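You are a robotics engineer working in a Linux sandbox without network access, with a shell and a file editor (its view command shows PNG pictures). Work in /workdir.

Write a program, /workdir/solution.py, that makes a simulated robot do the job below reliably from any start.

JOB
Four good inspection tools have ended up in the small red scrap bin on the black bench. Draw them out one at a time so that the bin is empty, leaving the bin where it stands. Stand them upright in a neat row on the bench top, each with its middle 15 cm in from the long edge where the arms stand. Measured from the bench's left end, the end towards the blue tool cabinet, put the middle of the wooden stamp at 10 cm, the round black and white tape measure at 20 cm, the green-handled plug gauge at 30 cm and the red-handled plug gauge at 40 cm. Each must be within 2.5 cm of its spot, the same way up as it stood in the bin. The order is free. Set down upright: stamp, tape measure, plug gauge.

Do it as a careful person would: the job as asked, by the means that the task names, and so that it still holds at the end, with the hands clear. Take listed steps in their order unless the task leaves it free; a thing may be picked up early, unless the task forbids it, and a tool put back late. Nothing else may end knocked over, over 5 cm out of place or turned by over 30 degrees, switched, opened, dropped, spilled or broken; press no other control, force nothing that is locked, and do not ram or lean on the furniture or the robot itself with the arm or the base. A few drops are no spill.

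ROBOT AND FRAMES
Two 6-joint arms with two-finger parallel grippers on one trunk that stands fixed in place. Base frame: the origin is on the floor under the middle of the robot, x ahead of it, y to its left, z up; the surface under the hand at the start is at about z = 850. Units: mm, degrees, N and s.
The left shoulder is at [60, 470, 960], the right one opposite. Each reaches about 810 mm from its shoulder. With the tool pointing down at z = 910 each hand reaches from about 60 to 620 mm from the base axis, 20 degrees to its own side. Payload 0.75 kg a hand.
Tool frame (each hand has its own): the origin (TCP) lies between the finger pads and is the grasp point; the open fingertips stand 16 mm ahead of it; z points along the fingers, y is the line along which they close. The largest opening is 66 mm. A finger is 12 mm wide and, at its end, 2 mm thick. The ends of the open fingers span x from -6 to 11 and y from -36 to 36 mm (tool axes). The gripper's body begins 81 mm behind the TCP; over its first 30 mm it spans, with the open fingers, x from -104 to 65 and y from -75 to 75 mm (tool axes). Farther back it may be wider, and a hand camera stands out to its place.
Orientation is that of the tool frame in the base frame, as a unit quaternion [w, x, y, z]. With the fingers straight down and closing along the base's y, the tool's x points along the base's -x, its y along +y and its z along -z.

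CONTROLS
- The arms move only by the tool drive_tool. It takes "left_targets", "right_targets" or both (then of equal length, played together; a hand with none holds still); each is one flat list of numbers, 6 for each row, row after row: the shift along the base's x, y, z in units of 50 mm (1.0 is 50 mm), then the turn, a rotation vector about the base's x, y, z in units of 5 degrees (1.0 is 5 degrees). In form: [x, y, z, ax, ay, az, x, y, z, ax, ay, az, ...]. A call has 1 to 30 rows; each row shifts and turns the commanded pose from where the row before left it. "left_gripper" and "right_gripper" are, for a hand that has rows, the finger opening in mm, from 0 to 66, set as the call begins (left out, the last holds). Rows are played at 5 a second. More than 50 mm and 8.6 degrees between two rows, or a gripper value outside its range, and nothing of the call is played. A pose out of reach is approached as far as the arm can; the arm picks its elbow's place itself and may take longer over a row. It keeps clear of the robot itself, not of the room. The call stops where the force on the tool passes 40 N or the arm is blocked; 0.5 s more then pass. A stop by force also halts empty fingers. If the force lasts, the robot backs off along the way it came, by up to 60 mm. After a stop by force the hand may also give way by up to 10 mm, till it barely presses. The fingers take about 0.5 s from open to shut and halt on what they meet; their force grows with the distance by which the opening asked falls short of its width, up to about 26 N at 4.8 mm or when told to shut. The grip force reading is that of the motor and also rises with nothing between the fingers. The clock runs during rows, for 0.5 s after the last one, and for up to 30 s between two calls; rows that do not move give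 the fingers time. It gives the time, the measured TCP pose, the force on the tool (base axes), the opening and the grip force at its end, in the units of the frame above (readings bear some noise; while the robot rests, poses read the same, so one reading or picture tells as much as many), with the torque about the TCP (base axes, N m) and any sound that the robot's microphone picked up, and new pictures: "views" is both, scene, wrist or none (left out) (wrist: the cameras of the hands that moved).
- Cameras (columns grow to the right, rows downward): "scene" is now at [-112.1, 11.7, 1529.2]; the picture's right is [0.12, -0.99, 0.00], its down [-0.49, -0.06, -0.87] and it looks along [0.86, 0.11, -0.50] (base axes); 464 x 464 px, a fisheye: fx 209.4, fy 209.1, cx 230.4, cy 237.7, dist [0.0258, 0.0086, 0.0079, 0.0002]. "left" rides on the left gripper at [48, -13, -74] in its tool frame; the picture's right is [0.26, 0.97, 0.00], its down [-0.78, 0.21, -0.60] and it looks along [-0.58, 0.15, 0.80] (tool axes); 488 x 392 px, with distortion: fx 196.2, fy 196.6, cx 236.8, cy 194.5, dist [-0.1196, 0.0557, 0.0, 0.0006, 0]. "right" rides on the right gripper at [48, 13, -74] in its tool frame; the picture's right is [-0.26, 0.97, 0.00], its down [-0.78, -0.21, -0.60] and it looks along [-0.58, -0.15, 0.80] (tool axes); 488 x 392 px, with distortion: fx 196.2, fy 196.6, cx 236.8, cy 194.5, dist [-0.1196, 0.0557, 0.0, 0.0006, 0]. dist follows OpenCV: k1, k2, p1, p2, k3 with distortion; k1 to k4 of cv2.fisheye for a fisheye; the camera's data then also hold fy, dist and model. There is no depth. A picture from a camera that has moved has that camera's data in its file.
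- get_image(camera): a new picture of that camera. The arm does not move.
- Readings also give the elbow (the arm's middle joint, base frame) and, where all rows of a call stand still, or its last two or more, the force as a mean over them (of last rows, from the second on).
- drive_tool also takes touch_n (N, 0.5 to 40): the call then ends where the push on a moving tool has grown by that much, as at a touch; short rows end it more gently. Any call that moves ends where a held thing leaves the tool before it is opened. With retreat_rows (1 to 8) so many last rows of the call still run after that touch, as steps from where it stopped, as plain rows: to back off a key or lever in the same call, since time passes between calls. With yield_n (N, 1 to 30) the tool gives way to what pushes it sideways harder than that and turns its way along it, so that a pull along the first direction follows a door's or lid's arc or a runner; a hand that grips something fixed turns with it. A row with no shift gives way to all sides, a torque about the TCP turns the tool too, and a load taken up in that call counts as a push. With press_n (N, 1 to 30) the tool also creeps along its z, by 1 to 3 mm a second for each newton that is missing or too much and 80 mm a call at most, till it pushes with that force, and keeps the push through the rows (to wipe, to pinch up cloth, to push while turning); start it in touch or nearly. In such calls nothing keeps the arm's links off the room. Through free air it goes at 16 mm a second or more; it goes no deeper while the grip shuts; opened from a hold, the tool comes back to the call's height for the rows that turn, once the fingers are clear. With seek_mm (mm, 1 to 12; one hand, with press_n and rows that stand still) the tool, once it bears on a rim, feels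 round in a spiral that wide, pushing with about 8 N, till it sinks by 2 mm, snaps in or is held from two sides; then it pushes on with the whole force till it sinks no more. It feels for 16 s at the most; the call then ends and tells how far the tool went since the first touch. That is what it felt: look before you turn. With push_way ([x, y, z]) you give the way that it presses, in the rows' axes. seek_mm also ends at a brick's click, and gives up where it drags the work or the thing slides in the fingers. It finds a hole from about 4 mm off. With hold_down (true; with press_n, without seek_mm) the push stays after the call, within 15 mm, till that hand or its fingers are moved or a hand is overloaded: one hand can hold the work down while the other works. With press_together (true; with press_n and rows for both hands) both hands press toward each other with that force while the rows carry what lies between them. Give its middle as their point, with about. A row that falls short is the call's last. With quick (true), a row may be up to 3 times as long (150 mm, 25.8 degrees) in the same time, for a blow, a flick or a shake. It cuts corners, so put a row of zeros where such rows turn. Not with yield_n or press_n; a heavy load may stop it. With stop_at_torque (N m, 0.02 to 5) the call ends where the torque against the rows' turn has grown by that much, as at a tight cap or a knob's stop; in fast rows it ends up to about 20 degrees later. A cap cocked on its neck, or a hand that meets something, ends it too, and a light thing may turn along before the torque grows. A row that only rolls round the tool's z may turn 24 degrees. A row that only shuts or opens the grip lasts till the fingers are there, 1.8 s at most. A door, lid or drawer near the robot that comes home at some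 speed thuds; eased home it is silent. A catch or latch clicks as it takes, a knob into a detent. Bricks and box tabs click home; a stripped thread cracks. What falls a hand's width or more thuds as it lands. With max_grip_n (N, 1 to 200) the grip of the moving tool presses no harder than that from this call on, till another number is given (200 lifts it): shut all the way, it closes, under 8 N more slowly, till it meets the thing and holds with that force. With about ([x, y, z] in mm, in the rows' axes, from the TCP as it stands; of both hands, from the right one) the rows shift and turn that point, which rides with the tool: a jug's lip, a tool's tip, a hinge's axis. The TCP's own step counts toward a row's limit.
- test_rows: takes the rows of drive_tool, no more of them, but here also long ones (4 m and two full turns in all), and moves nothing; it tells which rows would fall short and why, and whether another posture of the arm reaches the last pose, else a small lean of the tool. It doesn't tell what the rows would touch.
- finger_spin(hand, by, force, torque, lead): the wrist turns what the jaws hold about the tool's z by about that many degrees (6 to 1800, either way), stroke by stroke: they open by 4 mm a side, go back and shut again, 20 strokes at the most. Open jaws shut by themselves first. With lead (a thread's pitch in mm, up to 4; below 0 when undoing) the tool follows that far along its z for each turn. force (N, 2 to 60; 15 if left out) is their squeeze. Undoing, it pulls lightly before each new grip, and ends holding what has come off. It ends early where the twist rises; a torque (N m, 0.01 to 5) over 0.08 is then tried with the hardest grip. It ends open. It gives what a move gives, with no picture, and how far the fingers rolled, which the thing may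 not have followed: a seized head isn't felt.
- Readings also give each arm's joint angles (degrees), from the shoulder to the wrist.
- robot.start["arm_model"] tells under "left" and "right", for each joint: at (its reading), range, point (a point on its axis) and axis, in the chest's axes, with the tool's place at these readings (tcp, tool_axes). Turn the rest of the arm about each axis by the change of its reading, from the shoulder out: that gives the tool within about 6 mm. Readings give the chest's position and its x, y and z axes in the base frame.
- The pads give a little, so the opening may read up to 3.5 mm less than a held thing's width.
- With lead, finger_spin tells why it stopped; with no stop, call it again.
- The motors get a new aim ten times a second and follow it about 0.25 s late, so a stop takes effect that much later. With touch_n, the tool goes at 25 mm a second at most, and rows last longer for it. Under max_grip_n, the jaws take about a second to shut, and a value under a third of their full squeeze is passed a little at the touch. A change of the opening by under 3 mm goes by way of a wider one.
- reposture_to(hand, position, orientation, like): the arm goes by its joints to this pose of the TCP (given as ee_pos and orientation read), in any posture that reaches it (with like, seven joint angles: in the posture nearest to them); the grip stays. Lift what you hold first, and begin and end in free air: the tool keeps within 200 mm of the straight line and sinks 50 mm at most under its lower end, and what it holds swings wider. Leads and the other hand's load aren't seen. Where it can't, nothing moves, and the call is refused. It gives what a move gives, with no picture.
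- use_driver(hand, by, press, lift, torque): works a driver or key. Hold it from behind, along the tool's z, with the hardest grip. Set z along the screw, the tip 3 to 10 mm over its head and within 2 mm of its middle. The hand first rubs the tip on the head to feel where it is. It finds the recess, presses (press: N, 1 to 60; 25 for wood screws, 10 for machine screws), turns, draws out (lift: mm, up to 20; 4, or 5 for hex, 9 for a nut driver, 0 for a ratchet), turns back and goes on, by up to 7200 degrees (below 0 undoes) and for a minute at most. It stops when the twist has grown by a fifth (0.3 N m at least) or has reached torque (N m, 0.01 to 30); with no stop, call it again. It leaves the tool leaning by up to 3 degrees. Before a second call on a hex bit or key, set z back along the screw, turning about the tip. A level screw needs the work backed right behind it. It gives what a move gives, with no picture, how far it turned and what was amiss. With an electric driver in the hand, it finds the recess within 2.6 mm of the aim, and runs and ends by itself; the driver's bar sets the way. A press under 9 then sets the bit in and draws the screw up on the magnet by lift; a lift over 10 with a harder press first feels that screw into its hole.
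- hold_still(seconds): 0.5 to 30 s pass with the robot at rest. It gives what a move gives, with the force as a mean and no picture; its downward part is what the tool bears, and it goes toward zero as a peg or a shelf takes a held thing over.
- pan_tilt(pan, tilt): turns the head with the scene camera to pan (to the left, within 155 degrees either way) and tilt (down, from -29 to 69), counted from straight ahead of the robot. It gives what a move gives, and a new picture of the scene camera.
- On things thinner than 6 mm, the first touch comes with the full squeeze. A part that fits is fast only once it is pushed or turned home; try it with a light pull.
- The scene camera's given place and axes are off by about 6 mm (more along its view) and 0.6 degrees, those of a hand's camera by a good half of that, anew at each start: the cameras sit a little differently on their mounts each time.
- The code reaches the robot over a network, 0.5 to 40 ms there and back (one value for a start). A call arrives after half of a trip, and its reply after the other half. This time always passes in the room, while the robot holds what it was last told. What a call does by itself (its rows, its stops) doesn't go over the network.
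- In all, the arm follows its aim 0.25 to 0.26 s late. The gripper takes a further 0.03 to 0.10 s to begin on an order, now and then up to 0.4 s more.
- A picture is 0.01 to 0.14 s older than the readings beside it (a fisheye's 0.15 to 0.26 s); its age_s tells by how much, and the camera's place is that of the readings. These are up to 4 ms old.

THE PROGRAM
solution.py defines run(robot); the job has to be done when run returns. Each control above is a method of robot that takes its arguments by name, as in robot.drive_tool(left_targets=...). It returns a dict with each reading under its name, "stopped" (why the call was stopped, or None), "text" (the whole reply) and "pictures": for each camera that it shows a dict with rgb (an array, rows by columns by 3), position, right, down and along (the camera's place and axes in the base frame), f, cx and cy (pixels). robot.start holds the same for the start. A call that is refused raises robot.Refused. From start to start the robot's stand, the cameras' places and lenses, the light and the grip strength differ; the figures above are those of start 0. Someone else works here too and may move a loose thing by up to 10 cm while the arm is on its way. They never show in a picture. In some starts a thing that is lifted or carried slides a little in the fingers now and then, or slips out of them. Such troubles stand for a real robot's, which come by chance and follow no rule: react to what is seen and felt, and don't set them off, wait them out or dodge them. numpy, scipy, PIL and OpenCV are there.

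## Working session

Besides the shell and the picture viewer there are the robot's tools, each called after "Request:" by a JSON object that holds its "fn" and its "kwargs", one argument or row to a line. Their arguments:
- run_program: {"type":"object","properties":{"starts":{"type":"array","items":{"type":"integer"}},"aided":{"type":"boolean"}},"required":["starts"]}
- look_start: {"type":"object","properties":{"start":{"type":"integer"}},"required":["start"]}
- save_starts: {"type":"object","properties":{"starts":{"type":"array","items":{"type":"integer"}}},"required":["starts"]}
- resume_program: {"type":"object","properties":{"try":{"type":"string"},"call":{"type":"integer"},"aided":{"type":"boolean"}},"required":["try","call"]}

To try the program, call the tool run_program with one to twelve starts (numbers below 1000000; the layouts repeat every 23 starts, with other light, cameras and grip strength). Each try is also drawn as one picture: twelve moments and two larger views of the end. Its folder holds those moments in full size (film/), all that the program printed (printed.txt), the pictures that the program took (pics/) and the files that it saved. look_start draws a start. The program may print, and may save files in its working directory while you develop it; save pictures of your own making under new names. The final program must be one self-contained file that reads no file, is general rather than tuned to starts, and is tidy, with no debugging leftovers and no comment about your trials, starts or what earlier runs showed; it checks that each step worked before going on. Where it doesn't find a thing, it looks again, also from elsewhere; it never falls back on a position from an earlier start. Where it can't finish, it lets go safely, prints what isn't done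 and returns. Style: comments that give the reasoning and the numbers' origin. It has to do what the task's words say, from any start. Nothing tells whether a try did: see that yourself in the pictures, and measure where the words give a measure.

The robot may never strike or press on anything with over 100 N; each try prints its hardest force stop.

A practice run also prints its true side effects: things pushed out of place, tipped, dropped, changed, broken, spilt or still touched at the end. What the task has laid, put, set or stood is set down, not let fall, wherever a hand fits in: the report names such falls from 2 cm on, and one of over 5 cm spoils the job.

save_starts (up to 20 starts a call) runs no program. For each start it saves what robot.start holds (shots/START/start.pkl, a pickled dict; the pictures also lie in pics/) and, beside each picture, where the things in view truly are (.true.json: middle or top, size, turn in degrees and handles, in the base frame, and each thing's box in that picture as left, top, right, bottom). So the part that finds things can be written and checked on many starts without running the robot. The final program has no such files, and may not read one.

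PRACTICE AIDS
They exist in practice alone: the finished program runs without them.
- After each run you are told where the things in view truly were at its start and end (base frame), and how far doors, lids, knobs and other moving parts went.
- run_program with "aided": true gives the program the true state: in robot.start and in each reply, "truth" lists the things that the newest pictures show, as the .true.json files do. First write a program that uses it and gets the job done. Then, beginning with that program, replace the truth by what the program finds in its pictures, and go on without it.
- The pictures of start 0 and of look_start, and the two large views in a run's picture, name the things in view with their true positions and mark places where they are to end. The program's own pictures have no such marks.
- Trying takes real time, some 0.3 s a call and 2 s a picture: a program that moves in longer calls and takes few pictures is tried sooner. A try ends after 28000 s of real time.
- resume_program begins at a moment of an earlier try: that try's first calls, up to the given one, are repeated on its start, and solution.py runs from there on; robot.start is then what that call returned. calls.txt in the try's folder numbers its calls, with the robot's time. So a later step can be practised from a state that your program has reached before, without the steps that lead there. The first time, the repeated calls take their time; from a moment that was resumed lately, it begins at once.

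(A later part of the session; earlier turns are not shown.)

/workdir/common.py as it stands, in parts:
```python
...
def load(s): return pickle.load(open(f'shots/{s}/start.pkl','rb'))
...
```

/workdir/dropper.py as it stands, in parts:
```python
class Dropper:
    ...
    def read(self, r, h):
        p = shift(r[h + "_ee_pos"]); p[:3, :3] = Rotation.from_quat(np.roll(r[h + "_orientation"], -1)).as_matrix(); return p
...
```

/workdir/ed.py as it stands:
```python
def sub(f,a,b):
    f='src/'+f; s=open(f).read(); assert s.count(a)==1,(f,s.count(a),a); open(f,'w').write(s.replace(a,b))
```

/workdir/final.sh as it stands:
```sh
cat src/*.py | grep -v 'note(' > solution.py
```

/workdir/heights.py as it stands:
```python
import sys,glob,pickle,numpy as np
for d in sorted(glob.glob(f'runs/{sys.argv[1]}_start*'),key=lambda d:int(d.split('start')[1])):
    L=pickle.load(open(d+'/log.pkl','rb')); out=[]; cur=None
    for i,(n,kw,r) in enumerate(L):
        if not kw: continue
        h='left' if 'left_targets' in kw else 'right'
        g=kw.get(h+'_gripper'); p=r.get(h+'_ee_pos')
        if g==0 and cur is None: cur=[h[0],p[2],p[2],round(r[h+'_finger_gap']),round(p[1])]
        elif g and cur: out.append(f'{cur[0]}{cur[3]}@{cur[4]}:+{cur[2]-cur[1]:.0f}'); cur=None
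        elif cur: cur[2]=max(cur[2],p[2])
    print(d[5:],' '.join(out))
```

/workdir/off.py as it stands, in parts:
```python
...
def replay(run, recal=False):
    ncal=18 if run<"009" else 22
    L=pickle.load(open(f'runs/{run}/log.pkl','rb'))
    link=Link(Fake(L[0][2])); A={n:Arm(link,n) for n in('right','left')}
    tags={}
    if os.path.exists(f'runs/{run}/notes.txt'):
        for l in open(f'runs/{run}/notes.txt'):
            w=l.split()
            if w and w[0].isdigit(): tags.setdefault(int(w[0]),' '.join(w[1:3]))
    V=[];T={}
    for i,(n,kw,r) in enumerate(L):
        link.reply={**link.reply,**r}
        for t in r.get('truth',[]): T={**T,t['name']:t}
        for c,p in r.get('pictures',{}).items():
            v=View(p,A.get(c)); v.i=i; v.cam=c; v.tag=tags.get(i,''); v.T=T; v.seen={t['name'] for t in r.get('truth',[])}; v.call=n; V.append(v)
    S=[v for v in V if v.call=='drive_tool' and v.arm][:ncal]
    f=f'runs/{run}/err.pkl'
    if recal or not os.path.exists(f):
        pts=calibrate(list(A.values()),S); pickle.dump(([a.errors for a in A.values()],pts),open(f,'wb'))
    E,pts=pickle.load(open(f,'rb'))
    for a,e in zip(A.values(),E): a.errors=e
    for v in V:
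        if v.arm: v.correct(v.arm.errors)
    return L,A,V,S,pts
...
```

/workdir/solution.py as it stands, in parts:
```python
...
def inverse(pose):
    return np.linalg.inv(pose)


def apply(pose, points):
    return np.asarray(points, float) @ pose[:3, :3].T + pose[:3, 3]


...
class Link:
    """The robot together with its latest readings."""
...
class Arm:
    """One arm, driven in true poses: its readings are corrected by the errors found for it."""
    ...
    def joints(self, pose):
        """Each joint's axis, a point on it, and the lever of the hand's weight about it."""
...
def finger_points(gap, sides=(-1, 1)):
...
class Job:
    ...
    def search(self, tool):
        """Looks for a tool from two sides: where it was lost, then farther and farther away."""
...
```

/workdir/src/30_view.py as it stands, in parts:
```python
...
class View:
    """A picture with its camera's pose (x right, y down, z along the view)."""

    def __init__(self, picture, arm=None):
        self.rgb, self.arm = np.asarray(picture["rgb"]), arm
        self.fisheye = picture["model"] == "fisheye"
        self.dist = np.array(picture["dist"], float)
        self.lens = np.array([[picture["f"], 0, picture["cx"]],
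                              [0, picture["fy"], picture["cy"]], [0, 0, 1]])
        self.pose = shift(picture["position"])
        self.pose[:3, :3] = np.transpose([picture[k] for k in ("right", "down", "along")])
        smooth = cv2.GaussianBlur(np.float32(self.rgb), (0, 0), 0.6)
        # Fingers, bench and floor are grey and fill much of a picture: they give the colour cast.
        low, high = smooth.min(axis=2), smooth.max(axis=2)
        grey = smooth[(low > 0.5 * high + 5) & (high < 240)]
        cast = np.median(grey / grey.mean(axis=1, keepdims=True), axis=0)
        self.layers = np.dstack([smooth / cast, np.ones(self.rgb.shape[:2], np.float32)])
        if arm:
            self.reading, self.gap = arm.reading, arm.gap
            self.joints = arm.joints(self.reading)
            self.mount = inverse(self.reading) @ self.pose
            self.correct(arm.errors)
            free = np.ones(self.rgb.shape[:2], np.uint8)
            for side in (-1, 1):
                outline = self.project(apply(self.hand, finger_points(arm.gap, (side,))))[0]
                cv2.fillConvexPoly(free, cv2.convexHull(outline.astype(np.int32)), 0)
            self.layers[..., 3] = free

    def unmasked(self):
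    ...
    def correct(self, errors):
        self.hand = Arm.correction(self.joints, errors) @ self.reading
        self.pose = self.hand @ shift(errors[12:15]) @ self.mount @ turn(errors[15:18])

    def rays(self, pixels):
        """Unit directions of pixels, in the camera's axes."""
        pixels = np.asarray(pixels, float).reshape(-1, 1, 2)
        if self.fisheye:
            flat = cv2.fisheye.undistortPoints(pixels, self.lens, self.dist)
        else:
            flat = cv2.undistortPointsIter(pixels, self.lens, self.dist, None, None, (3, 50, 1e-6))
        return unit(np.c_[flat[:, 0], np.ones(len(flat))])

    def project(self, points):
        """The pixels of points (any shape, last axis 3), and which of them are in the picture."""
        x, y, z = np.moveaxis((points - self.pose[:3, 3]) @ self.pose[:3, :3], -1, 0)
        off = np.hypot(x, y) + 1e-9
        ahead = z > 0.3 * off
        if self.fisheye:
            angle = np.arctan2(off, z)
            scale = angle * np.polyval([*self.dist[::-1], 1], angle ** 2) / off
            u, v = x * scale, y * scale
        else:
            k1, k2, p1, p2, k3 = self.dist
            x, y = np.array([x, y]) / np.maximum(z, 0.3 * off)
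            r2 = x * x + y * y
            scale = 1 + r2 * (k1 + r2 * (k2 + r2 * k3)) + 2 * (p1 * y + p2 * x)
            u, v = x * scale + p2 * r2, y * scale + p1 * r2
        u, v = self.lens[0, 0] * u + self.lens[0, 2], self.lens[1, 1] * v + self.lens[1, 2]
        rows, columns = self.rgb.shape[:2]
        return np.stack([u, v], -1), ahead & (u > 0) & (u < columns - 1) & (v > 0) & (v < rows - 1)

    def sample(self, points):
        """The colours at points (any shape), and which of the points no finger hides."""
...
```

Request:
{"fn": "run_program", "kwargs": {
  "starts": [100,101,102,103,104,105,106,107,108,109,110,111],
  "aided": false
}}

```text
start 100: the program ran to its end; ended at 472 s after 272 calls; force stops 0; side effects: none; picture: runs/017_start100/film.png
truly, at the start (base frame, mm): rubber stamp middle [305.0, -170.0, 893.0], turned -90.0 degrees; bench front strip top [375.0, -450.0, 850.0], turned -90.0 degrees; tape measure middle [370.0, -170.0, 887.0], turned -90.0 degrees; green plug gauge middle [440.0, -140.0, 911.0], turned -90.0 degrees; red plug gauge middle [440.0, -200.0, 911.0], turned -90.0 degrees; scrap tray middle [380.0, -170.0, 912.0], turned -90.0 degrees; drilled flange middle [610.0, -100.0, 866.0], turned -145.0 degrees; scrubbing brush middle [597.0, -325.0, 892.0], turned 0.0 degrees; job card middle [580.0, 210.0, 851.0], turned -87.0 degrees
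truly, at the end (base frame, mm): rubber stamp middle [403.0, 301.0, 889.0], turned 89.0 degrees; bench front strip top [375.0, -450.0, 850.0], turned -90.0 degrees; tape measure middle [401.0, 199.0, 883.0], turned 90.0 degrees; green plug gauge middle [399.0, 100.0, 907.0], turned -72.0 degrees; red plug gauge middle [398.0, 0.0, 907.0], turned 0.0 degrees; scrap tray middle [380.0, -170.0, 912.0], turned -90.0 degrees; scrubbing brush middle [597.0, -325.0, 892.0], turned 0.0 degrees; turned flange middle [610.0, -550.0, 866.0], turned -100.0 degrees
truly, parts that move: parts scale tare button slides from 0 (shut) to 2 (open) mm: -0 at the start, -0 to -0 on the way, -0 at the end

start 101: the program ran to its end; ended at 462 s after 284 calls; force stops 0; side effects: none; picture: runs/017_start101/film.png
truly, at the start (base frame, mm): rubber stamp middle [355.0, -170.0, 893.0], turned -90.0 degrees; bench front strip top [425.0, -450.0, 850.0], turned -90.0 degrees; tape measure middle [420.0, -170.0, 887.0], turned -90.0 degrees; green plug gauge middle [490.0, -140.0, 911.0], turned -90.0 degrees; red plug gauge middle [490.0, -200.0, 911.0], turned -90.0 degrees; scrap tray middle [430.0, -170.0, 912.0], turned -90.0 degrees; job card middle [630.0, 210.0, 851.0], turned -87.0 degrees; drilled flange middle [660.0, -100.0, 866.0], turned -145.0 degrees; scrubbing brush middle [647.0, -325.0, 892.0], turned 0.0 degrees
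truly, at the end (base frame, mm): rubber stamp middle [452.0, 300.0, 889.0], turned 89.0 degrees; bench front strip top [425.0, -450.0, 850.0], turned -90.0 degrees; tape measure middle [454.0, 197.0, 883.0], turned -89.0 degrees; green plug gauge middle [451.0, 100.0, 907.0], turned -127.0 degrees; red plug gauge middle [451.0, 1.0, 907.0], turned -13.0 degrees; scrap tray middle [430.0, -170.0, 912.0], turned -90.0 degrees; scrubbing brush middle [647.0, -325.0, 892.0], turned 0.0 degrees
truly, parts that move: parts scale tare button slides from 0 (shut) to 2 (open) mm: -0 at the start, -0 to -0 on the way, -0 at the end

start 102: the program ran to its end; ended at 393 s after 227 calls; force stops 0; side effects: none; picture: runs/017_start102/film.png
truly, at the start (base frame, mm): rubber stamp middle [255.0, -170.0, 893.0], turned -90.0 degrees; bench front strip top [325.0, -450.0, 850.0], turned -90.0 degrees; tape measure middle [320.0, -170.0, 887.0], turned -90.0 degrees; green plug gauge middle [390.0, -140.0, 911.0], turned -90.0 degrees; red plug gauge middle [390.0, -200.0, 911.0], turned -90.0 degrees; scrap tray middle [330.0, -170.0, 912.0], turned -90.0 degrees; drilled flange middle [560.0, -100.0, 866.0], turned -145.0 degrees; job card middle [530.0, 210.0, 851.0], turned -87.0 degrees; scrubbing brush middle [547.0, -325.0, 892.0], turned 0.0 degrees; bolt middle [645.0, 150.0, 857.0], turned -66.0 degrees; washer middle [575.0, 335.0, 851.0], turned -90.0 degrees; bolt middle [675.0, 85.0, 857.0], turned -128.0 degrees; bolt middle [715.0, 160.0, 857.0], turned -98.0 degrees; nut middle [700.0, 255.0, 853.0], turned -90.0 degrees; ink pad middle [718.0, -90.0, 858.0], turned 180.0 degrees; bronze bush middle [700.0, -275.0, 864.0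], turned -90.0 degrees
truly, at the end (base frame, mm): rubber stamp middle [351.0, 299.0, 889.0], turned 91.0 degrees; bench front strip top [325.0, -450.0, 850.0], turned -90.0 degrees; tape measure middle [352.0, 201.0, 883.0], turned -90.0 degrees; green plug gauge middle [348.0, 101.0, 907.0], turned -60.0 degrees; red plug gauge middle [349.0, -1.0, 907.0], turned -15.0 degrees; scrap tray middle [330.0, -170.0, 912.0], turned -90.0 degrees; scrubbing brush middle [547.0, -325.0, 892.0], turned 0.0 degrees; washer middle [575.0, 335.0, 851.0], turned -90.0 degrees; job card middle [530.0, 210.0, 851.0], turned -87.0 degrees; turned flange middle [560.0, -550.0, 866.0], turned -100.0 degrees
truly, parts that move: parts scale tare button slides from 0 (shut) to 2 (open) mm: -0 at the start, -0 to -0 on the way, -0 at the end

start 103: the program ran to its end; ended at 449 s after 269 calls; force stops 0; side effects: none; picture: runs/017_start103/film.png
truly, at the start (base frame, mm): rubber stamp middle [305.0, -170.0, 893.0], turned -90.0 degrees; bench front strip top [375.0, -450.0, 850.0], turned -90.0 degrees; tape measure middle [370.0, -170.0, 887.0], turned -90.0 degrees; green plug gauge middle [440.0, -140.0, 911.0], turned -90.0 degrees; red plug gauge middle [440.0, -200.0, 911.0], turned -90.0 degrees; scrap tray middle [380.0, -170.0, 912.0], turned -90.0 degrees; job card middle [580.0, 210.0, 851.0], turned -87.0 degrees; drilled flange middle [610.0, -100.0, 866.0], turned -145.0 degrees; scrubbing brush middle [597.0, -325.0, 892.0], turned 0.0 degrees; bolt middle [695.0, 150.0, 857.0], turned -66.0 degrees; bolt middle [725.0, 85.0, 857.0], turned -128.0 degrees; nut middle [705.0, 275.0, 853.0], turned -30.0 degrees
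truly, at the end (base frame, mm): rubber stamp middle [401.0, 296.0, 889.0], turned 95.0 degrees; bench front strip top [375.0, -450.0, 850.0], turned -90.0 degrees; tape measure middle [401.0, 199.0, 883.0], turned -90.0 degrees; green plug gauge middle [399.0, 100.0, 907.0], turned -69.0 degrees; red plug gauge middle [400.0, 2.0, 907.0], turned -15.0 degrees; scrap tray middle [380.0, -170.0, 912.0], turned -90.0 degrees; scrubbing brush middle [597.0, -325.0, 892.0], turned 0.0 degrees; job card middle [580.0, 210.0, 851.0], turned -87.0 degrees; washer middle [625.0, 335.0, 851.0], turned -90.0 degrees

start 104: the program ran to its end; ended at 456 s after 271 calls; force stops 0; side effects: none; picture: runs/017_start104/film.png
truly, at the start (base frame, mm): rubber stamp middle [355.0, -170.0, 893.0], turned -90.0 degrees; bench front strip top [425.0, -450.0, 850.0], turned -90.0 degrees; tape measure middle [420.0, -170.0, 887.0], turned -90.0 degrees; green plug gauge middle [490.0, -140.0, 911.0], turned -90.0 degrees; red plug gauge middle [490.0, -200.0, 911.0], turned -90.0 degrees; scrap tray middle [430.0, -170.0, 912.0], turned -90.0 degrees; job card middle [630.0, 210.0, 851.0], turned -87.0 degrees; drilled flange middle [660.0, -100.0, 866.0], turned -145.0 degrees; scrubbing brush middle [647.0, -325.0, 892.0], turned 0.0 degrees; bolt middle [745.0, 150.0, 857.0], turned -66.0 degrees
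truly, at the end (base frame, mm): rubber stamp middle [454.0, 296.0, 889.0], turned 88.0 degrees; bench front strip top [425.0, -450.0, 850.0], turned -90.0 degrees; tape measure middle [452.0, 200.0, 883.0], turned -90.0 degrees; green plug gauge middle [448.0, 99.0, 907.0], turned -89.0 degrees; red plug gauge middle [450.0, 1.0, 907.0], turned -15.0 degrees; scrap tray middle [430.0, -170.0, 912.0], turned -90.0 degrees; scrubbing brush middle [647.0, -325.0, 892.0], turned 0.0 degrees
truly, parts that move: parts scale tare button slides from 0 (shut) to 2 (open) mm: -0 at the start, -0 to -0 on the way, -0 at the end

start 105: the program ran to its end; ended at 414 s after 235 calls; force stops 0; side effects: none; picture: runs/017_start105/film.png
truly, at the start (base frame, mm): rubber stamp middle [255.0, -170.0, 893.0], turned -90.0 degrees; bench front strip top [325.0, -450.0, 850.0], turned -90.0 degrees; tape measure middle [320.0, -170.0, 887.0], turned -90.0 degrees; green plug gauge middle [390.0, -140.0, 911.0], turned -90.0 degrees; red plug gauge middle [390.0, -200.0, 911.0], turned -90.0 degrees; scrap tray middle [330.0, -170.0, 912.0], turned -90.0 degrees; job card middle [530.0, 210.0, 851.0], turned -87.0 degrees; drilled flange middle [560.0, -100.0, 866.0], turned -145.0 degrees; scrubbing brush middle [547.0, -325.0, 892.0], turned 0.0 degrees; bolt middle [645.0, 150.0, 857.0], turned -66.0 degrees; bolt middle [675.0, 85.0, 857.0], turned -128.0 degrees; bolt middle [715.0, 160.0, 857.0], turned -98.0 degrees; bronze bush middle [700.0, -275.0, 864.0], turned -90.0 degrees; nut middle [700.0, 255.0, 853.0], turned -90.0 degrees; bolt middle [735.0, 65.0, 857.0], turned -75.0 degrees; ink pad middle [718.0, -90.0, 858.0], turned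 -180.0 degrees
truly, at the end (base frame, mm): rubber stamp middle [351.0, 299.0, 889.0], turned 91.0 degrees; bench front strip top [325.0, -450.0, 850.0], turned -90.0 degrees; tape measure middle [351.0, 199.0, 883.0], turned 90.0 degrees; green plug gauge middle [348.0, 97.0, 907.0], turned -100.0 degrees; red plug gauge middle [351.0, -4.0, 907.0], turned -60.0 degrees; scrap tray middle [330.0, -170.0, 912.0], turned -90.0 degrees; scrubbing brush middle [547.0, -325.0, 892.0], turned 0.0 degrees; turned flange middle [560.0, -550.0, 866.0], turned -100.0 degrees; washer middle [575.0, 335.0, 851.0], turned -90.0 degrees; job card middle [530.0, 210.0, 851.0], turned -87.0 degrees
truly, parts that move: parts scale tare button slides from 0 (shut) to 2 (open) mm: -0 at the start, -0 to -0 on the way, -0 at the end

start 106: the program ran to its end; ended at 456 s after 268 calls; force stops 0; side effects: none; picture: runs/017_start106/film.png
truly, at the start (base frame, mm): rubber stamp middle [305.0, -170.0, 893.0], turned -90.0 degrees; bench front strip top [375.0, -450.0, 850.0], turned -90.0 degrees; tape measure middle [370.0, -170.0, 887.0], turned -90.0 degrees; green plug gauge middle [440.0, -140.0, 911.0], turned -90.0 degrees; red plug gauge middle [440.0, -200.0, 911.0], turned -90.0 degrees; scrap tray middle [380.0, -170.0, 912.0], turned -90.0 degrees; job card middle [580.0, 210.0, 851.0], turned -87.0 degrees; drilled flange middle [610.0, -100.0, 866.0], turned -145.0 degrees; scrubbing brush middle [597.0, -325.0, 892.0], turned 0.0 degrees; bolt middle [695.0, 150.0, 857.0], turned -66.0 degrees
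truly, at the end (base frame, mm): rubber stamp middle [404.0, 298.0, 889.0], turned 88.0 degrees; bench front strip top [375.0, -450.0, 850.0], turned -90.0 degrees; tape measure middle [401.0, 198.0, 883.0], turned 90.0 degrees; green plug gauge middle [399.0, 101.0, 907.0], turned -64.0 degrees; red plug gauge middle [398.0, 5.0, 907.0], turned -16.0 degrees; scrap tray middle [380.0, -170.0, 912.0], turned -90.0 degrees; scrubbing brush middle [597.0, -325.0, 892.0], turned 0.0 degrees; job card middle [580.0, 210.0, 851.0], turned -87.0 degrees; washer middle [625.0, 335.0, 851.0], turned -90.0 degrees

start 107: the program ran to its end; ended at 586 s after 331 calls; force stops 0; side effects: none; picture: runs/017_start107/film.png
truly, at the start (base frame, mm): rubber stamp middle [255.0, -170.0, 893.0], turned -90.0 degrees; bench front strip top [325.0, -450.0, 850.0], turned -90.0 degrees; tape measure middle [320.0, -170.0, 887.0], turned -90.0 degrees; green plug gauge middle [390.0, -140.0, 911.0], turned -90.0 degrees; red plug gauge middle [390.0, -200.0, 911.0], turned -90.0 degrees; scrap tray middle [330.0, -170.0, 912.0], turned -90.0 degrees; job card middle [530.0, 210.0, 851.0], turned -87.0 degrees; drilled flange middle [560.0, -100.0, 866.0], turned -145.0 degrees; scrubbing brush middle [547.0, -325.0, 892.0], turned 0.0 degrees; washer middle [575.0, 335.0, 851.0], turned -90.0 degrees; bolt middle [645.0, 150.0, 857.0], turned -66.0 degrees; bolt middle [675.0, 85.0, 857.0], turned -128.0 degrees
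truly, at the end (base frame, mm): rubber stamp middle [350.0, 299.0, 889.0], turned 93.0 degrees; bench front strip top [325.0, -450.0, 850.0], turned -90.0 degrees; tape measure middle [350.0, 201.0, 883.0], turned 90.0 degrees; green plug gauge middle [353.0, 101.0, 907.0], turned -46.0 degrees; red plug gauge middle [349.0, 4.0, 907.0], turned -13.0 degrees; scrap tray middle [330.0, -170.0, 912.0], turned -90.0 degrees; scrubbing brush middle [547.0, -325.0, 892.0], turned 0.0 degrees; turned flange middle [560.0, -550.0, 866.0], turned -100.0 degrees; washer middle [575.0, 335.0, 851.0], turned -90.0 degrees; job card middle [530.0, 210.0, 851.0], turned -87.0 degrees

start 108: the program ran to its end; ended at 460 s after 269 calls; force stops 0; side effects: none; picture: runs/017_start108/film.png
truly, at the start (base frame, mm): rubber stamp middle [305.0, -170.0, 893.0], turned -90.0 degrees; bench front strip top [375.0, -450.0, 850.0], turned -90.0 degrees; tape measure middle [370.0, -170.0, 887.0], turned -90.0 degrees; green plug gauge middle [440.0, -140.0, 911.0], turned -90.0 degrees; red plug gauge middle [440.0, -200.0, 911.0], turned -90.0 degrees; scrap tray middle [380.0, -170.0, 912.0], turned -90.0 degrees; drilled flange middle [610.0, -100.0, 866.0], turned -145.0 degrees; scrubbing brush middle [597.0, -325.0, 892.0], turned 0.0 degrees; job card middle [580.0, 210.0, 851.0], turned -87.0 degrees
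truly, at the end (base frame, mm): rubber stamp middle [404.0, 302.0, 889.0], turned 93.0 degrees; bench front strip top [375.0, -450.0, 850.0], turned -90.0 degrees; tape measure middle [401.0, 199.0, 883.0], turned -90.0 degrees; green plug gauge middle [405.0, 100.0, 907.0], turned -43.0 degrees; red plug gauge middle [401.0, -6.0, 907.0], turned -17.0 degrees; scrap tray middle [380.0, -170.0, 912.0], turned -90.0 degrees; scrubbing brush middle [597.0, -325.0, 892.0], turned 0.0 degrees; turned flange middle [610.0, -550.0, 866.0], turned -100.0 degrees; washer middle [625.0, 335.0, 851.0], turned -90.0 degrees; job card middle [580.0, 210.0, 851.0], turned -87.0 degrees
truly, parts that move: parts scale tare button slides from 0 (shut) to 2 (open) mm: -0 at the start, -0 to -0 on the way, -0 at the end

start 109: the program ran to its end; ended at 400 s after 228 calls; force stops 0; side effects: none; picture: runs/017_start109/film.png
truly, at the start (base frame, mm): rubber stamp middle [305.0, -170.0, 893.0], turned -90.0 degrees; bench front strip top [375.0, -450.0, 850.0], turned -90.0 degrees; tape measure middle [370.0, -170.0, 887.0], turned -90.0 degrees; green plug gauge middle [440.0, -140.0, 911.0], turned -90.0 degrees; red plug gauge middle [440.0, -200.0, 911.0], turned -90.0 degrees; scrap tray middle [380.0, -170.0, 912.0], turned -90.0 degrees; drilled flange middle [610.0, -100.0, 866.0], turned -145.0 degrees; scrubbing brush middle [597.0, -325.0, 892.0], turned 0.0 degrees; job card middle [580.0, 210.0, 851.0], turned -87.0 degrees
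truly, at the end (base frame, mm): rubber stamp middle [402.0, 298.0, 889.0], turned 97.0 degrees; bench front strip top [375.0, -450.0, 850.0], turned -90.0 degrees; tape measure middle [403.0, 200.0, 883.0], turned 93.0 degrees; green plug gauge middle [402.0, 100.0, 907.0], turned -60.0 degrees; red plug gauge middle [399.0, 0.0, 907.0], turned -1.0 degrees; scrap tray middle [380.0, -170.0, 912.0], turned -90.0 degrees; scrubbing brush middle [597.0, -325.0, 892.0], turned 0.0 degrees

start 110: the program ran to its end; ended at 445 s after 262 calls; force stops 0; side effects: none; picture: runs/017_start110/film.png
truly, at the start (base frame, mm): rubber stamp middle [305.0, -170.0, 893.0], turned -90.0 degrees; bench front strip top [375.0, -450.0, 850.0], turned -90.0 degrees; tape measure middle [370.0, -170.0, 887.0], turned -90.0 degrees; green plug gauge middle [440.0, -140.0, 911.0], turned -90.0 degrees; red plug gauge middle [440.0, -200.0, 911.0], turned -90.0 degrees; scrap tray middle [380.0, -170.0, 912.0], turned -90.0 degrees; job card middle [580.0, 210.0, 851.0], turned -87.0 degrees; drilled flange middle [610.0, -100.0, 866.0], turned -145.0 degrees; scrubbing brush middle [597.0, -325.0, 892.0], turned 0.0 degrees; bolt middle [695.0, 150.0, 857.0], turned -66.0 degrees; bolt middle [725.0, 85.0, 857.0], turned -128.0 degrees
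truly, at the end (base frame, mm): rubber stamp middle [404.0, 299.0, 889.0], turned 89.0 degrees; bench front strip top [375.0, -450.0, 850.0], turned -90.0 degrees; tape measure middle [403.0, 201.0, 883.0], turned -89.0 degrees; green plug gauge middle [400.0, 99.0, 907.0], turned -106.0 degrees; red plug gauge middle [403.0, -3.0, 907.0], turned -16.0 degrees; scrap tray middle [380.0, -170.0, 912.0], turned -90.0 degrees; scrubbing brush middle [597.0, -325.0, 892.0], turned 0.0 degrees; washer middle [625.0, 335.0, 851.0], turned -90.0 degrees; job card middle [580.0, 210.0, 851.0], turned -87.0 degrees; turned flange middle [610.0, -550.0, 866.0], turned -100.0 degrees
truly, parts that move: parts scale tare button slides from 0 (shut) to 2 (open) mm: -0 at the start, -0 to -0 on the way, -0 at the end

start 111: the program ran to its end; ended at 447 s after 257 calls; force stops 0; side effects: none; picture: runs/017_start111/film.png
truly, at the start (base frame, mm): rubber stamp middle [305.0, -170.0, 893.0], turned -90.0 degrees; bench front strip top [375.0, -450.0, 850.0], turned -90.0 degrees; tape measure middle [370.0, -170.0, 887.0], turned -90.0 degrees; green plug gauge middle [440.0, -140.0, 911.0], turned -90.0 degrees; red plug gauge middle [440.0, -200.0, 911.0], turned -90.0 degrees; scrap tray middle [380.0, -170.0, 912.0], turned -90.0 degrees; job card middle [580.0, 210.0, 851.0], turned -87.0 degrees; drilled flange middle [610.0, -100.0, 866.0], turned -145.0 degrees; scrubbing brush middle [597.0, -325.0, 892.0], turned 0.0 degrees; bolt middle [695.0, 150.0, 857.0], turned -66.0 degrees
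truly, at the end (base frame, mm): rubber stamp middle [403.0, 300.0, 889.0], turned 92.0 degrees; bench front strip top [375.0, -450.0, 850.0], turned -90.0 degrees; tape measure middle [399.0, 200.0, 883.0], turned -90.0 degrees; green plug gauge middle [399.0, 98.0, 907.0], turned -125.0 degrees; red plug gauge middle [401.0, 0.0, 907.0], turned -16.0 degrees; scrap tray middle [380.0, -170.0, 912.0], turned -90.0 degrees; scrubbing brush middle [597.0, -325.0, 892.0], turned 0.0 degrees
truly, parts that move: parts scale tare button slides from 0 (shut) to 2 (open) mm: -0 at the start, -0 to -0 on the way, -0 at the end
```

View /workdir/runs/017_start107/film.png

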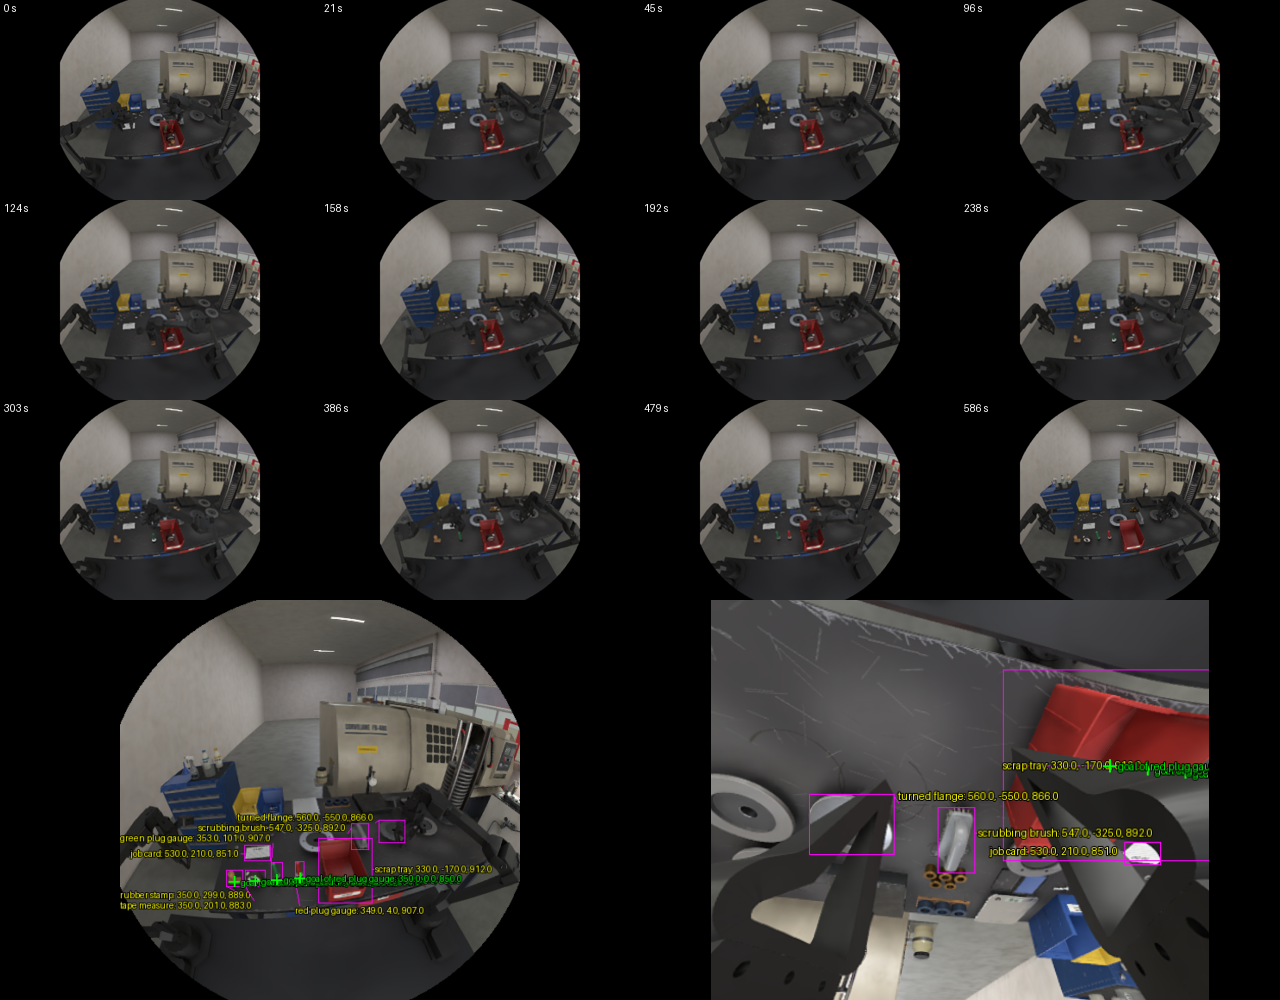

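```bash
cd /workdir; grep -H "PRINT\|CRASH\|!!" runs/017_*/notes.txt | cut -c6-170; python heights.py 017; sed -n 75,200p src/30_view.py; cat src/42_bench.py
```

```text
017_start100/notes.txt:272 PRINT Done: the bin is empty and the four tools stand in their row.
017_start101/notes.txt:284 PRINT Done: the bin is empty and the four tools stand in their row.
017_start102/notes.txt:227 PRINT Done: the bin is empty and the four tools stand in their row.
017_start103/notes.txt:269 PRINT Done: the bin is empty and the four tools stand in their row.
017_start104/notes.txt:271 PRINT Done: the bin is empty and the four tools stand in their row.
017_start105/notes.txt:235 PRINT Done: the bin is empty and the four tools stand in their row.
017_start106/notes.txt:268 PRINT Done: the bin is empty and the four tools stand in their row.
017_start107/notes.txt:116 !! stopped in row 15 (right hand): the held thing left the tool; the commanded pose is now the measured one {'heard': 'thud', 'stopped in 
017_start107/notes.txt:116 PRINT green plug gauge: the right arm was stopped: stopped in row 15 (right hand): the held thing left the tool; the commanded pose is now
017_start107/notes.txt:192 !! stopped in row 1 (left hand): the held thing left the tool; the commanded pose is now the measured one {'stopped in row 1 (left hand)':
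017_start107/notes.txt:192 PRINT green plug gauge: the left arm was stopped: stopped in row 1 (left hand): the held thing left the tool; the commanded pose is now th
017_start107/notes.txt:331 PRINT Done: the bin is empty and the four tools stand in their row.
017_start108/notes.txt:269 PRINT Done: the bin is empty and the four tools stand in their row.
017_start109/notes.txt:228 PRINT Done: the bin is empty and the four tools stand in their row.
017_start110/notes.txt:262 PRINT Done: the bin is empty and the four tools stand in their row.
017_start111/notes.txt:257 PRINT Done: the bin is empty and the four tools stand in their row.
017_start100 r25@-164:+158 l27@-10:+41 r17@-137:+157 l17@-10:+30 r17@-198:+158 r32@-166:+158 l32@-12:+48
017_start101 r26@-172:+158 l25@-12:+39 r17@-144:+155 l17@-15:+32 r15@-207:+160 r32@-174:+157 l32@-15:+46
017_start102 r26@-173:+159 l27@-18:+40 r15@-144:+158 r17@-205:+157 r32@-174:+159 l32@-25:+44
017_start103 r26@-177:+160 l26@-18:+40 r17@-145:+154 l17@-16:+34 r15@-205:+162 r32@-177:+156 l32@-17:+46
017_start104 r26@-167:+156 l27@-22:+37 r17@-137:+155 l17@-24:+32 r16@-195:+152 r32@-165:+156 l32@-25:+46
017_start105 r26@-162:+158 l25@-19:+46 r17@-132:+156 r15@-192:+157 r32@-160:+160 l32@-13:+47
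017_start106 r25@-172:+159 l25@-14:+37 r17@-142:+158 l17@-15:+34 r16@-205:+156 r32@-173:+159 l32@-16:+46
017_start107 r26@-167:+159 l26@-14:+46 r17@-139:+155 l15@-24:+62 l15@86:+32 r15@-199:+157 r32@-167:+157 l32@-12:+50
017_start108 r26@-163:+159 l26@-24:+42 r17@-132:+158 l17@-23:+32 r15@-193:+158 r32@-164:+159 l32@-23:+48
017_start109 r26@-174:+159 l26@-19:+42 r15@-143:+160 r15@-203:+196 r32@-175:+160 l32@-18:+61
017_start110 r26@-170:+158 l26@-11:+44 r17@-137:+155 l15@-14:+35 r17@-197:+159 r32@-170:+157 l32@-15:+47
017_start111 r26@-174:+158 l26@-11:+40 r17@-141:+154 l17@-13:+33 r17@-202:+157 r32@-174:+158 l32@-14:+45
        flat = np.zeros((count // 1000 + 1, 1000, 2), np.float32)  # remap takes no long rows
        flat.reshape(-1, 2)[:count] = pixels.reshape(-1, 2)
        values = cv2.remap(self.layers, flat, None, cv2.INTER_LINEAR, None, cv2.BORDER_REPLICATE)
        values = values.reshape(-1, 4)[:count].reshape(*inside.shape, 4)
        return values[..., :3], inside & (values[..., 3] > 0.99)


def features(view):
    """SIFT points of a view: pixels, rays and descriptors. They are sought in the picture, and
    again in the picture laid flat on the bench, where a scratch looks alike from all sides."""
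    sift = cv2.SIFT_create(1000, 3, 0.008, 12, 1.4, enable_precise_upscale=True)

    def detect(rgb, free):
        # The square root brings out the scratches on the black bench.
        grey = np.sqrt(rgb.mean(axis=2) * 255).astype(np.uint8)
        points, looks = sift.detectAndCompute(grey, cv2.erode(np.uint8(free), np.ones((11, 11))))
        return np.reshape([p.pt for p in points], (-1, 2)), looks if points else np.zeros((0, 128))

    def on_bench(cells):
        flat = view.pose[:2, 3] + (cells - 270) * 1.5
        return np.concatenate([flat, np.full_like(flat[..., :1], BENCH_HEIGHT)], axis=-1)

    pixels, looks = detect(view.rgb, view.layers[..., 3])
    cells, more_looks = detect(*view.sample(on_bench(np.indices((540, 540)).T)))
    pixels = np.vstack([pixels, view.project(on_bench(cells))[0]])
    return pixels, view.rays(pixels), unit(np.sqrt(np.float32(np.vstack([looks, more_looks]))))


def matched_rays(first, second):
    """The rays of those points that two views share and that fit one camera motion."""
    (pixels_a, rays_a, looks_a), (pixels_b, rays_b, looks_b) = first, second
    unlike = 1 - looks_a @ looks_b.T
    mate = unlike.argmin(axis=1)
    best, next_best = np.partition(unlike, 1, axis=1)[:, :2].T
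    good = (unlike.argmin(axis=0)[mate] == np.arange(len(mate))) & (best < 0.64 * next_best)
    good &= np.linalg.norm(pixels_a - pixels_b[mate], axis=1) > 3  # what stands still is a finger
    a, b = rays_a[good], rays_b[mate[good]]
    if len(a) >= 12:
        fits = cv2.findEssentialMat(a[:, :2] / a[:, 2:], b[:, :2] / b[:, 2:], np.eye(3),
                                    cv2.RANSAC, 0.99, 0.008, 200)[1]  # 0.008 is 1.5 px
        if fits is not None and fits.sum() >= 12:
            return a[fits[:, 0] > 0], b[fits[:, 0] > 0]
    return a[:0], b[:0]


def calibrate(arms, views):
    """Finds the errors of both arms: those with which the two rays to each point that two views
    share meet. Returns the points where they meet."""
    found = [features(view) for view in views]
    pairs = list(itertools.combinations(range(len(views)), 2))
    matches = [matched_rays(found[i], found[j]) for i, j in pairs]
    first, second = np.repeat(pairs, [len(a) for a, _ in matches], axis=0).T
    rays_a, rays_b = (np.vstack(rays) for rays in zip(*matches))

    def sight_lines(scaled):
        for arm, errors in zip(arms, scaled.reshape(len(arms), -1)):
            arm.errors = errors * Arm.ERROR_SIZES
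        for view in views:
            view.correct(view.arm.errors)
        poses = np.array([view.pose for view in views])
        return (poses[first, :3, 3], np.einsum("nij,nj->ni", poses[first, :3, :3], rays_a),
                poses[second, :3, 3], np.einsum("nij,nj->ni", poses[second, :3, :3], rays_b))

    def misses(scaled):
        """By how many pixels each two rays miss one another."""
        from_a, a, from_b, b = sight_lines(scaled)
        across_a, across_b = np.cross(from_a - from_b, a), np.cross(from_a - from_b, b)
        size = np.sqrt(np.sum(across_a ** 2 + across_b ** 2, axis=1)) + 1e-9
        return views[0].lens[0, 0] * np.sum(across_a * b, axis=1) / size

    # Gauss-Newton steps. Each error is drawn to zero by its usual size, and false matches lose
    # their weight as the allowed miss shrinks to the half pixel that good matches have.
    scaled = np.zeros(len(arms) * len(Arm.ERROR_SIZES))
    each = np.eye(len(scaled))
    for allowed in (10, 8, 5, 3, 2, 1.5, 1, 0.7, 0.5, 0.5, 0.5, 0.5):
        miss = misses(scaled)
        slopes = np.array([(misses(scaled + 1e-3 * one) - miss) / 1e-3 for one in each])
        weighted = slopes / (allowed ** 2 + miss ** 2)
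        scaled -= np.linalg.solve(weighted @ slopes.T + each, weighted @ miss + scaled)

    good = abs(misses(scaled)) < 1
    from_a, a, from_b, b = (part[good] for part in sight_lines(scaled))
    normal = np.cross(a, b)
    spread = np.sum(normal ** 2, axis=1) + 1e-12
    depth = np.sum(np.cross(from_b - from_a, b) * normal, axis=1) / spread
    return (from_a + a * depth[:, None])[spread > 0.03]  # rays under 10 degrees apart: no depth


WORN_RIM = 3.0  # the front edge is worn bright, so its dark side begins this far in


def edge_strength(views, frame, across, along):
    """How clearly (0 to 1) the brightness steps across each line x = const of a frame. Medians
    along 80 mm stretches drop the scratches, the median of the stretches drops short lines."""
    points = apply(frame, grid(along, across, [0])[:, [1, 0, 2]]).reshape(-1, 16, len(across), 3)
    votes = seen = 0
    for view in views:
        rgb, free = view.sample(points)
        free &= rgb.min(axis=-1) > 0.6 * rgb.max(axis=-1)  # bench and floor have no colour
        free &= np.linalg.norm(points - view.pose[:3, 3], axis=-1) < 480
        slope = np.gradient(np.log(rgb.mean(axis=-1) + 10), axis=-1)
        step = np.median(slope * free, axis=1) ** 2
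        whole = free.mean(axis=1) > 0.8
        votes, seen = votes + whole * step / (step + 0.03 ** 2), seen + whole
    return np.median(votes / (seen + 0.3), axis=0)


def find_edge(views, guess, length):
    """A frame on the bench's edge with x pointing inwards, sought 240 mm and 8 degrees around a
    guess. It is the innermost long line: the robot's own stand makes more of them outside."""
    across, along = np.arange(-240, 240, 1.5), np.arange(-length / 2, length / 2, 5.0)
    yaws = np.arange(-8, 8.1, 1.0)
    views = [view for view in views if np.linalg.norm(view.pose[:2, 3] - guess[:2, 3]) < 350]
    for _ in range(2):
        strength = np.array([edge_strength(views, guess @ turn(Z * yaw), across, along)
                             for yaw in yaws])
        if strength.max() < 0.25:
            return None
        innermost = across[strength.max(axis=0) > 0.55 * strength.max()].max()
        strength *= abs(across - innermost) < 8
        weight = np.maximum(strength - 0.7 * strength.max(), 0)
        offset, yaw = weight.sum(axis=0) @ across, weight.sum(axis=1) @ yaws
        guess = guess @ standing(X * offset / weight.sum(), yaw / weight.sum())
        across, yaws = np.arange(-12, 30, 1.5), np.arange(-1.5, 1.6, 0.25)
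    return guess


def find_bench(views, points):
    """The bench top's frame, at its near left corner with x running into the bench, or None."""
    height = BENCH_HEIGHT
    for within in (15, 5):
        near = points[abs(points[:, 2] - height) < within, 2]
        if len(near) < 30:
            return None
        height = np.median(near)
    # The guesses are the middle of the stretch in which the left hand can reach the row.
    front = find_edge(views, standing([280, 160, height]), 400)
    if front is None:
        return None
    end = find_edge(views, front @ standing([170, 260, 0], -90), 320)
    if end is None or abs(angle_between(front[:3, 0], end[:3, 0]) - 90) > 3:
        return None
    corner = end @ turn(90 * Z)  # the end gives the truer direction: the front edge is worn
    return corner @ shift(X * (apply(inverse(corner), front[:3, 3])[0] - WORN_RIM))
```

```bash
cd /workdir && sh final.sh && grep -n "View(\|fisheye\|scene\|if arm" solution.py; awk 'length>100' solution.py; python -m pyflakes solution.py 2>&1 | head; python - <<'E'
import ast,collections,re
s=open('/workdir/solution.py').read(); t=ast.parse(s)
uses=collections.Counter()
defs=set()
for n in ast.walk(t):
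    if isinstance(n,ast.Name): (uses.update([n.id]) if isinstance(n.ctx,ast.Load) else defs.add(n.id))
    elif isinstance(n,ast.Attribute): (uses.update([n.attr]) if isinstance(n.ctx,ast.Load) else defs.add(n.attr))
    elif isinstance(n,(ast.FunctionDef,ast.ClassDef)): defs.add(n.name)
    elif isinstance(n,ast.arg): defs.add(n.arg)
print('unused',[d for d in defs if not uses[d]])
print([l for l in s.splitlines() if re.search(r'note|trial|debug|practice|start \d|earlier|open\(|truth',l)])
E
grep -n "plan green\|found green\|rolled\|held green" runs/017_start107/notes.txt | cut -c1-150
```

```text
298:        return View(self.link.reply["pictures"][self.name], self)
311:        self.fisheye = picture["model"] == "fisheye"
323:        if arm:
346:        if self.fisheye:
347:            flat = cv2.fisheye.undistortPoints(pixels, self.lens, self.dist)
357:        if self.fisheye:
1111:        if arm is not self.arm:
1188:                if arm.spare_reach(hand_pose(stance)) > 5:
python3.13: No module named pyflakes
unused ['_', 'run', '__init__']
[]
4:45 found green 130 [ 390.6 -146.1  854.1] 11 0 0.54
21:103 plan green right 53 [ 390.6 -146.1  942.1   56.2   20.     0. ] 9 [316.4 -24.3 938.1  59.5  20.    0. ]
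22:107 found green 18 [ 390.5 -146.4  854.1] 9 0 0.57
23:110 found green 18 [ 391.  -145.9  854.1] 7 0 0.57
24:115 held green [ 0.   1.  -1.7] [-0.1  0.1 -3.8] 0.49
30:171 found green 130 [318.4 -34.6 850.1] 10 0 0.5
31:171 plan green left 9 [318.4 -34.6 922.1 -65.1  15.    0. ] 39 [352.4  95.4 922.1 -45.5  15.    0. ]
32:175 found green 18 [319.  -34.  850.1] 6 0 0.57
33:180 found green 18 [319.3 -34.1 850.1] 10 0 0.57
34:189 held green [  0.    1.8 -24.4] [ 1.9  0.9 -1.5] 0.49
37:202 found green 130 [344.2  75.6 850.1] -4 0 0.45
38:202 plan green left 1 [344.2  75.6 922.1 -48.9   0.    0. ] 56 [352.4  95.4 922.1 -45.5   0.    0. ]
39:205 found green 18 [344.7  75.7 850.1] -8 0 0.48
40:208 found green 18 [345.   76.3 850.1] 23 0 0.46
41:214 held green [ 2.4 -0.2  0.3] [0.8 0.8 1. ] 0.49
42:216 held green [ 2.3 -0.2 -0.3] [0.8 0.8 1.3] 0.5
44:232 found green 18 [355.9  95.3 850.1] -6 0 0.49
69:326 found green 18 [355.3  95.9 850.1] 0 0 0.5
```

```bash
cd /workdir && cp -r src src_bak_017 && cp solution.py /tmp/old_solution.py && python - <<'E'
from ed import sub
f='30_view.py'
sub(f,'''    """A picture with its camera's pose (x right, y down, z along the view)."""

    def __init__(self, picture, arm=None):
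        self.rgb, self.arm = np.asarray(picture["rgb"]), arm
        self.fisheye = picture["model"] == "fisheye"
''','''    """A hand camera's picture with that camera's pose (x right, y down, z along the view)."""

    def __init__(self, picture, arm):
        self.rgb, self.arm = np.asarray(picture["rgb"]), arm
''')
sub(f,'''("right", "down", "along")])
''','''("right", "down", "along")])
        self.reading = arm.reading
        self.joints = arm.joints(self.reading)
        self.mount = inverse(self.reading) @ self.pose
        self.correct(arm.errors)

''')
sub(f,'''        self.layers = np.dstack([smooth / cast, np.ones(self.rgb.shape[:2], np.float32)])
        if arm:
            self.reading, self.gap = arm.reading, arm.gap
            self.joints = arm.joints(self.reading)
            self.mount = inverse(self.reading) @ self.pose
            self.correct(arm.errors)
            free = np.ones(self.rgb.shape[:2], np.uint8)
            for side in (-1, 1):
                outline = self.project(apply(self.hand, finger_points(arm.gap, (side,))))[0]
                cv2.fillConvexPoly(free, cv2.convexHull(outline.astype(np.int32)), 0)
            self.layers[..., 3] = free
''','''        free = np.ones(self.rgb.shape[:2], np.uint8)
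        for side in (-1, 1):
            finger = self.project(apply(self.hand, finger_points(arm.gap, (side,))))[0]
            cv2.fillConvexPoly(free, cv2.convexHull(finger.astype(np.int32)), 0)
        self.layers = np.dstack([smooth / cast, free])
''')
sub(f,'''        if self.fisheye:
            flat = cv2.fisheye.undistortPoints(pixels, self.lens, self.dist)
        else:
            flat = cv2.undistortPointsIter''','''        flat = cv2.undistortPointsIter''')
sub(f,'''        off = np.hypot(x, y) + 1e-9
        ahead = z > 0.3 * off
        if self.fisheye:
            angle = np.arctan2(off, z)
            scale = angle * np.polyval([*self.dist[::-1], 1], angle ** 2) / off
            u, v = x * scale, y * scale
        else:
            k1, k2, p1, p2, k3 = self.dist
            x, y = np.array([x, y]) / np.maximum(z, 0.3 * off)
            r2 = x * x + y * y
            scale = 1 + r2 * (k1 + r2 * (k2 + r2 * k3)) + 2 * (p1 * y + p2 * x)
            u, v = x * scale + p2 * r2, y * scale + p1 * r2
''','''        nearest = 0.3 * np.hypot(x, y) + 1e-9  # 73 degrees off the axis: past the picture's corners
        ahead = z > nearest
        x, y = np.array([x, y]) / np.maximum(z, nearest)
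        k1, k2, p1, p2, k3 = self.dist
        r2 = x * x + y * y
        scale = 1 + r2 * (k1 + r2 * (k2 + r2 * k3)) + 2 * (p1 * y + p2 * x)
        u, v = x * scale + p2 * r2, y * scale + p1 * r2
''')
s=open('off.py').read().replace("            v=View(p,A.get(c))","            if c not in A: continue\n            v=View(p,A.get(c))"); open('off.py','w').write(s)
E
sh final.sh && awk 'length>100' solution.py; python - <<'E'
import sys,pickle,numpy as np
sys.path[:0]=['/tmp','/workdir']
import solution as n, old_solution as o
L=pickle.load(open('/workdir/runs/017_start100/log.pkl','rb'))
class F: start=L[0][2]
V=[m.View(F.start['pictures']['left'],m.Arm(m.Link(F),'left')) for m in(n,o)]
P=np.random.default_rng(0).uniform([0,-300,800],[800,500,1200],(2000,3))
print(V[0].layers.dtype,np.array_equal(V[0].layers,V[1].layers),[abs(np.float64(a)-b).max() for a,b in zip(V[0].sample(P),V[1].sample(P))],abs(V[0].rays([[3,4]])-V[1].rays([[3,4]])).max(), np.degrees(np.arccos(V[0].rays([[0,0],[487,391]])[:,2])))
E
sed -n 300,362p solution.py; grep -n -A9 "^def find_rolled" solution.py; grep -n -B1 -A3 "^TRAVEL_ROOM" solution.py; md5sum solution.py
```

```text
float32 True [np.float64(0.0), np.float64(0.0)] 0.0 [56.78254997 57.30374886]

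# ---------------------------------------------------------------------------------------------
# Pictures, and the calibration of the arms from them
# ---------------------------------------------------------------------------------------------


class View:
    """A hand camera's picture with that camera's pose (x right, y down, z along the view)."""

    def __init__(self, picture, arm):
        self.rgb, self.arm = np.asarray(picture["rgb"]), arm
        self.dist = np.array(picture["dist"], float)
        self.lens = np.array([[picture["f"], 0, picture["cx"]],
                              [0, picture["fy"], picture["cy"]], [0, 0, 1]])
        self.pose = shift(picture["position"])
        self.pose[:3, :3] = np.transpose([picture[k] for k in ("right", "down", "along")])
        self.reading = arm.reading
        self.joints = arm.joints(self.reading)
        self.mount = inverse(self.reading) @ self.pose
        self.correct(arm.errors)

        smooth = cv2.GaussianBlur(np.float32(self.rgb), (0, 0), 0.6)
        # Fingers, bench and floor are grey and fill much of a picture: they give the colour cast.
        low, high = smooth.min(axis=2), smooth.max(axis=2)
        grey = smooth[(low > 0.5 * high + 5) & (high < 240)]
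        cast = np.median(grey / grey.mean(axis=1, keepdims=True), axis=0)
        free = np.ones(self.rgb.shape[:2], np.uint8)
        for side in (-1, 1):
            finger = self.project(apply(self.hand, finger_points(arm.gap, (side,))))[0]
            cv2.fillConvexPoly(free, cv2.convexHull(finger.astype(np.int32)), 0)
        self.layers = np.dstack([smooth / cast, free])

    def unmasked(self):
        """The view for a thing that is held: that lies before the fingers, not behind them."""
        self.layers[..., 3] = 1
        return self

    def correct(self, errors):
        self.hand = Arm.correction(self.joints, errors) @ self.reading
        self.pose = self.hand @ shift(errors[12:15]) @ self.mount @ turn(errors[15:18])

    def rays(self, pixels):
        """Unit directions of pixels, in the camera's axes."""
        pixels = np.asarray(pixels, float).reshape(-1, 1, 2)
        flat = cv2.undistortPointsIter(pixels, self.lens, self.dist, None, None, (3, 50, 1e-6))
        return unit(np.c_[flat[:, 0], np.ones(len(flat))])

    def project(self, points):
        """The pixels of points (any shape, last axis 3), and which of them are in the picture."""
        x, y, z = np.moveaxis((points - self.pose[:3, 3]) @ self.pose[:3, :3], -1, 0)
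        nearest = 0.3 * np.hypot(x, y) + 1e-9  # 73 degrees off the axis: past the picture's corners
        ahead = z > nearest
        x, y = np.array([x, y]) / np.maximum(z, nearest)
        k1, k2, p1, p2, k3 = self.dist
        r2 = x * x + y * y
        scale = 1 + r2 * (k1 + r2 * (k2 + r2 * k3)) + 2 * (p1 * y + p2 * x)
        u, v = x * scale + p2 * r2, y * scale + p1 * r2
        u, v = self.lens[0, 0] * u + self.lens[0, 2], self.lens[1, 1] * v + self.lens[1, 2]
        rows, columns = self.rgb.shape[:2]
        return np.stack([u, v], -1), ahead & (u > 0) & (u < columns - 1) & (v > 0) & (v < rows - 1)

    def sample(self, points):
        """The colours at points (any shape), and which of the points no finger hides."""
1039:def find_rolled(tool, views):
1040-    """Fits a fallen tool afresh, but not along its length: close up, one end is out of view."""
1041-    sideways = unit(np.cross(Z, tool.pose[:3, 2]))
1042-    seeds = [shift(sideways * by) @ turn(Z * yaw, tool.middle) @ tool.pose
1043-             for by, yaw in grid(around(24, 6), around(20, 5))]
1044-    return tool.shape.fit(views, seeds, [[*sideways, 0, 0, 0], on_level(tool.height)[2]], 6)
1045-
1046-
1047-def find_held(load, view):
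1048-    """How a load sits in the fingers now: the tool's pose in the hand's frame."""
746-                         grid([-45, 0, 45], [-45, 0, 45], [-140, -190])])
747:TRAVEL_ROOM = 26.0  # twice what a moving hand strays from its way
748-SLIDE = 10.0  # more room below, as a tool may slide down in the fingers
749-SAG = 10.0  # of a laden hand under its command, from the task
750-HOVER, JUST_OVER = 45.0, 22.0  # heights of an empty hand over a tool; its fingertips take up 16 mm
b56491b568a892923aec6fa609ea182d  solution.py
```

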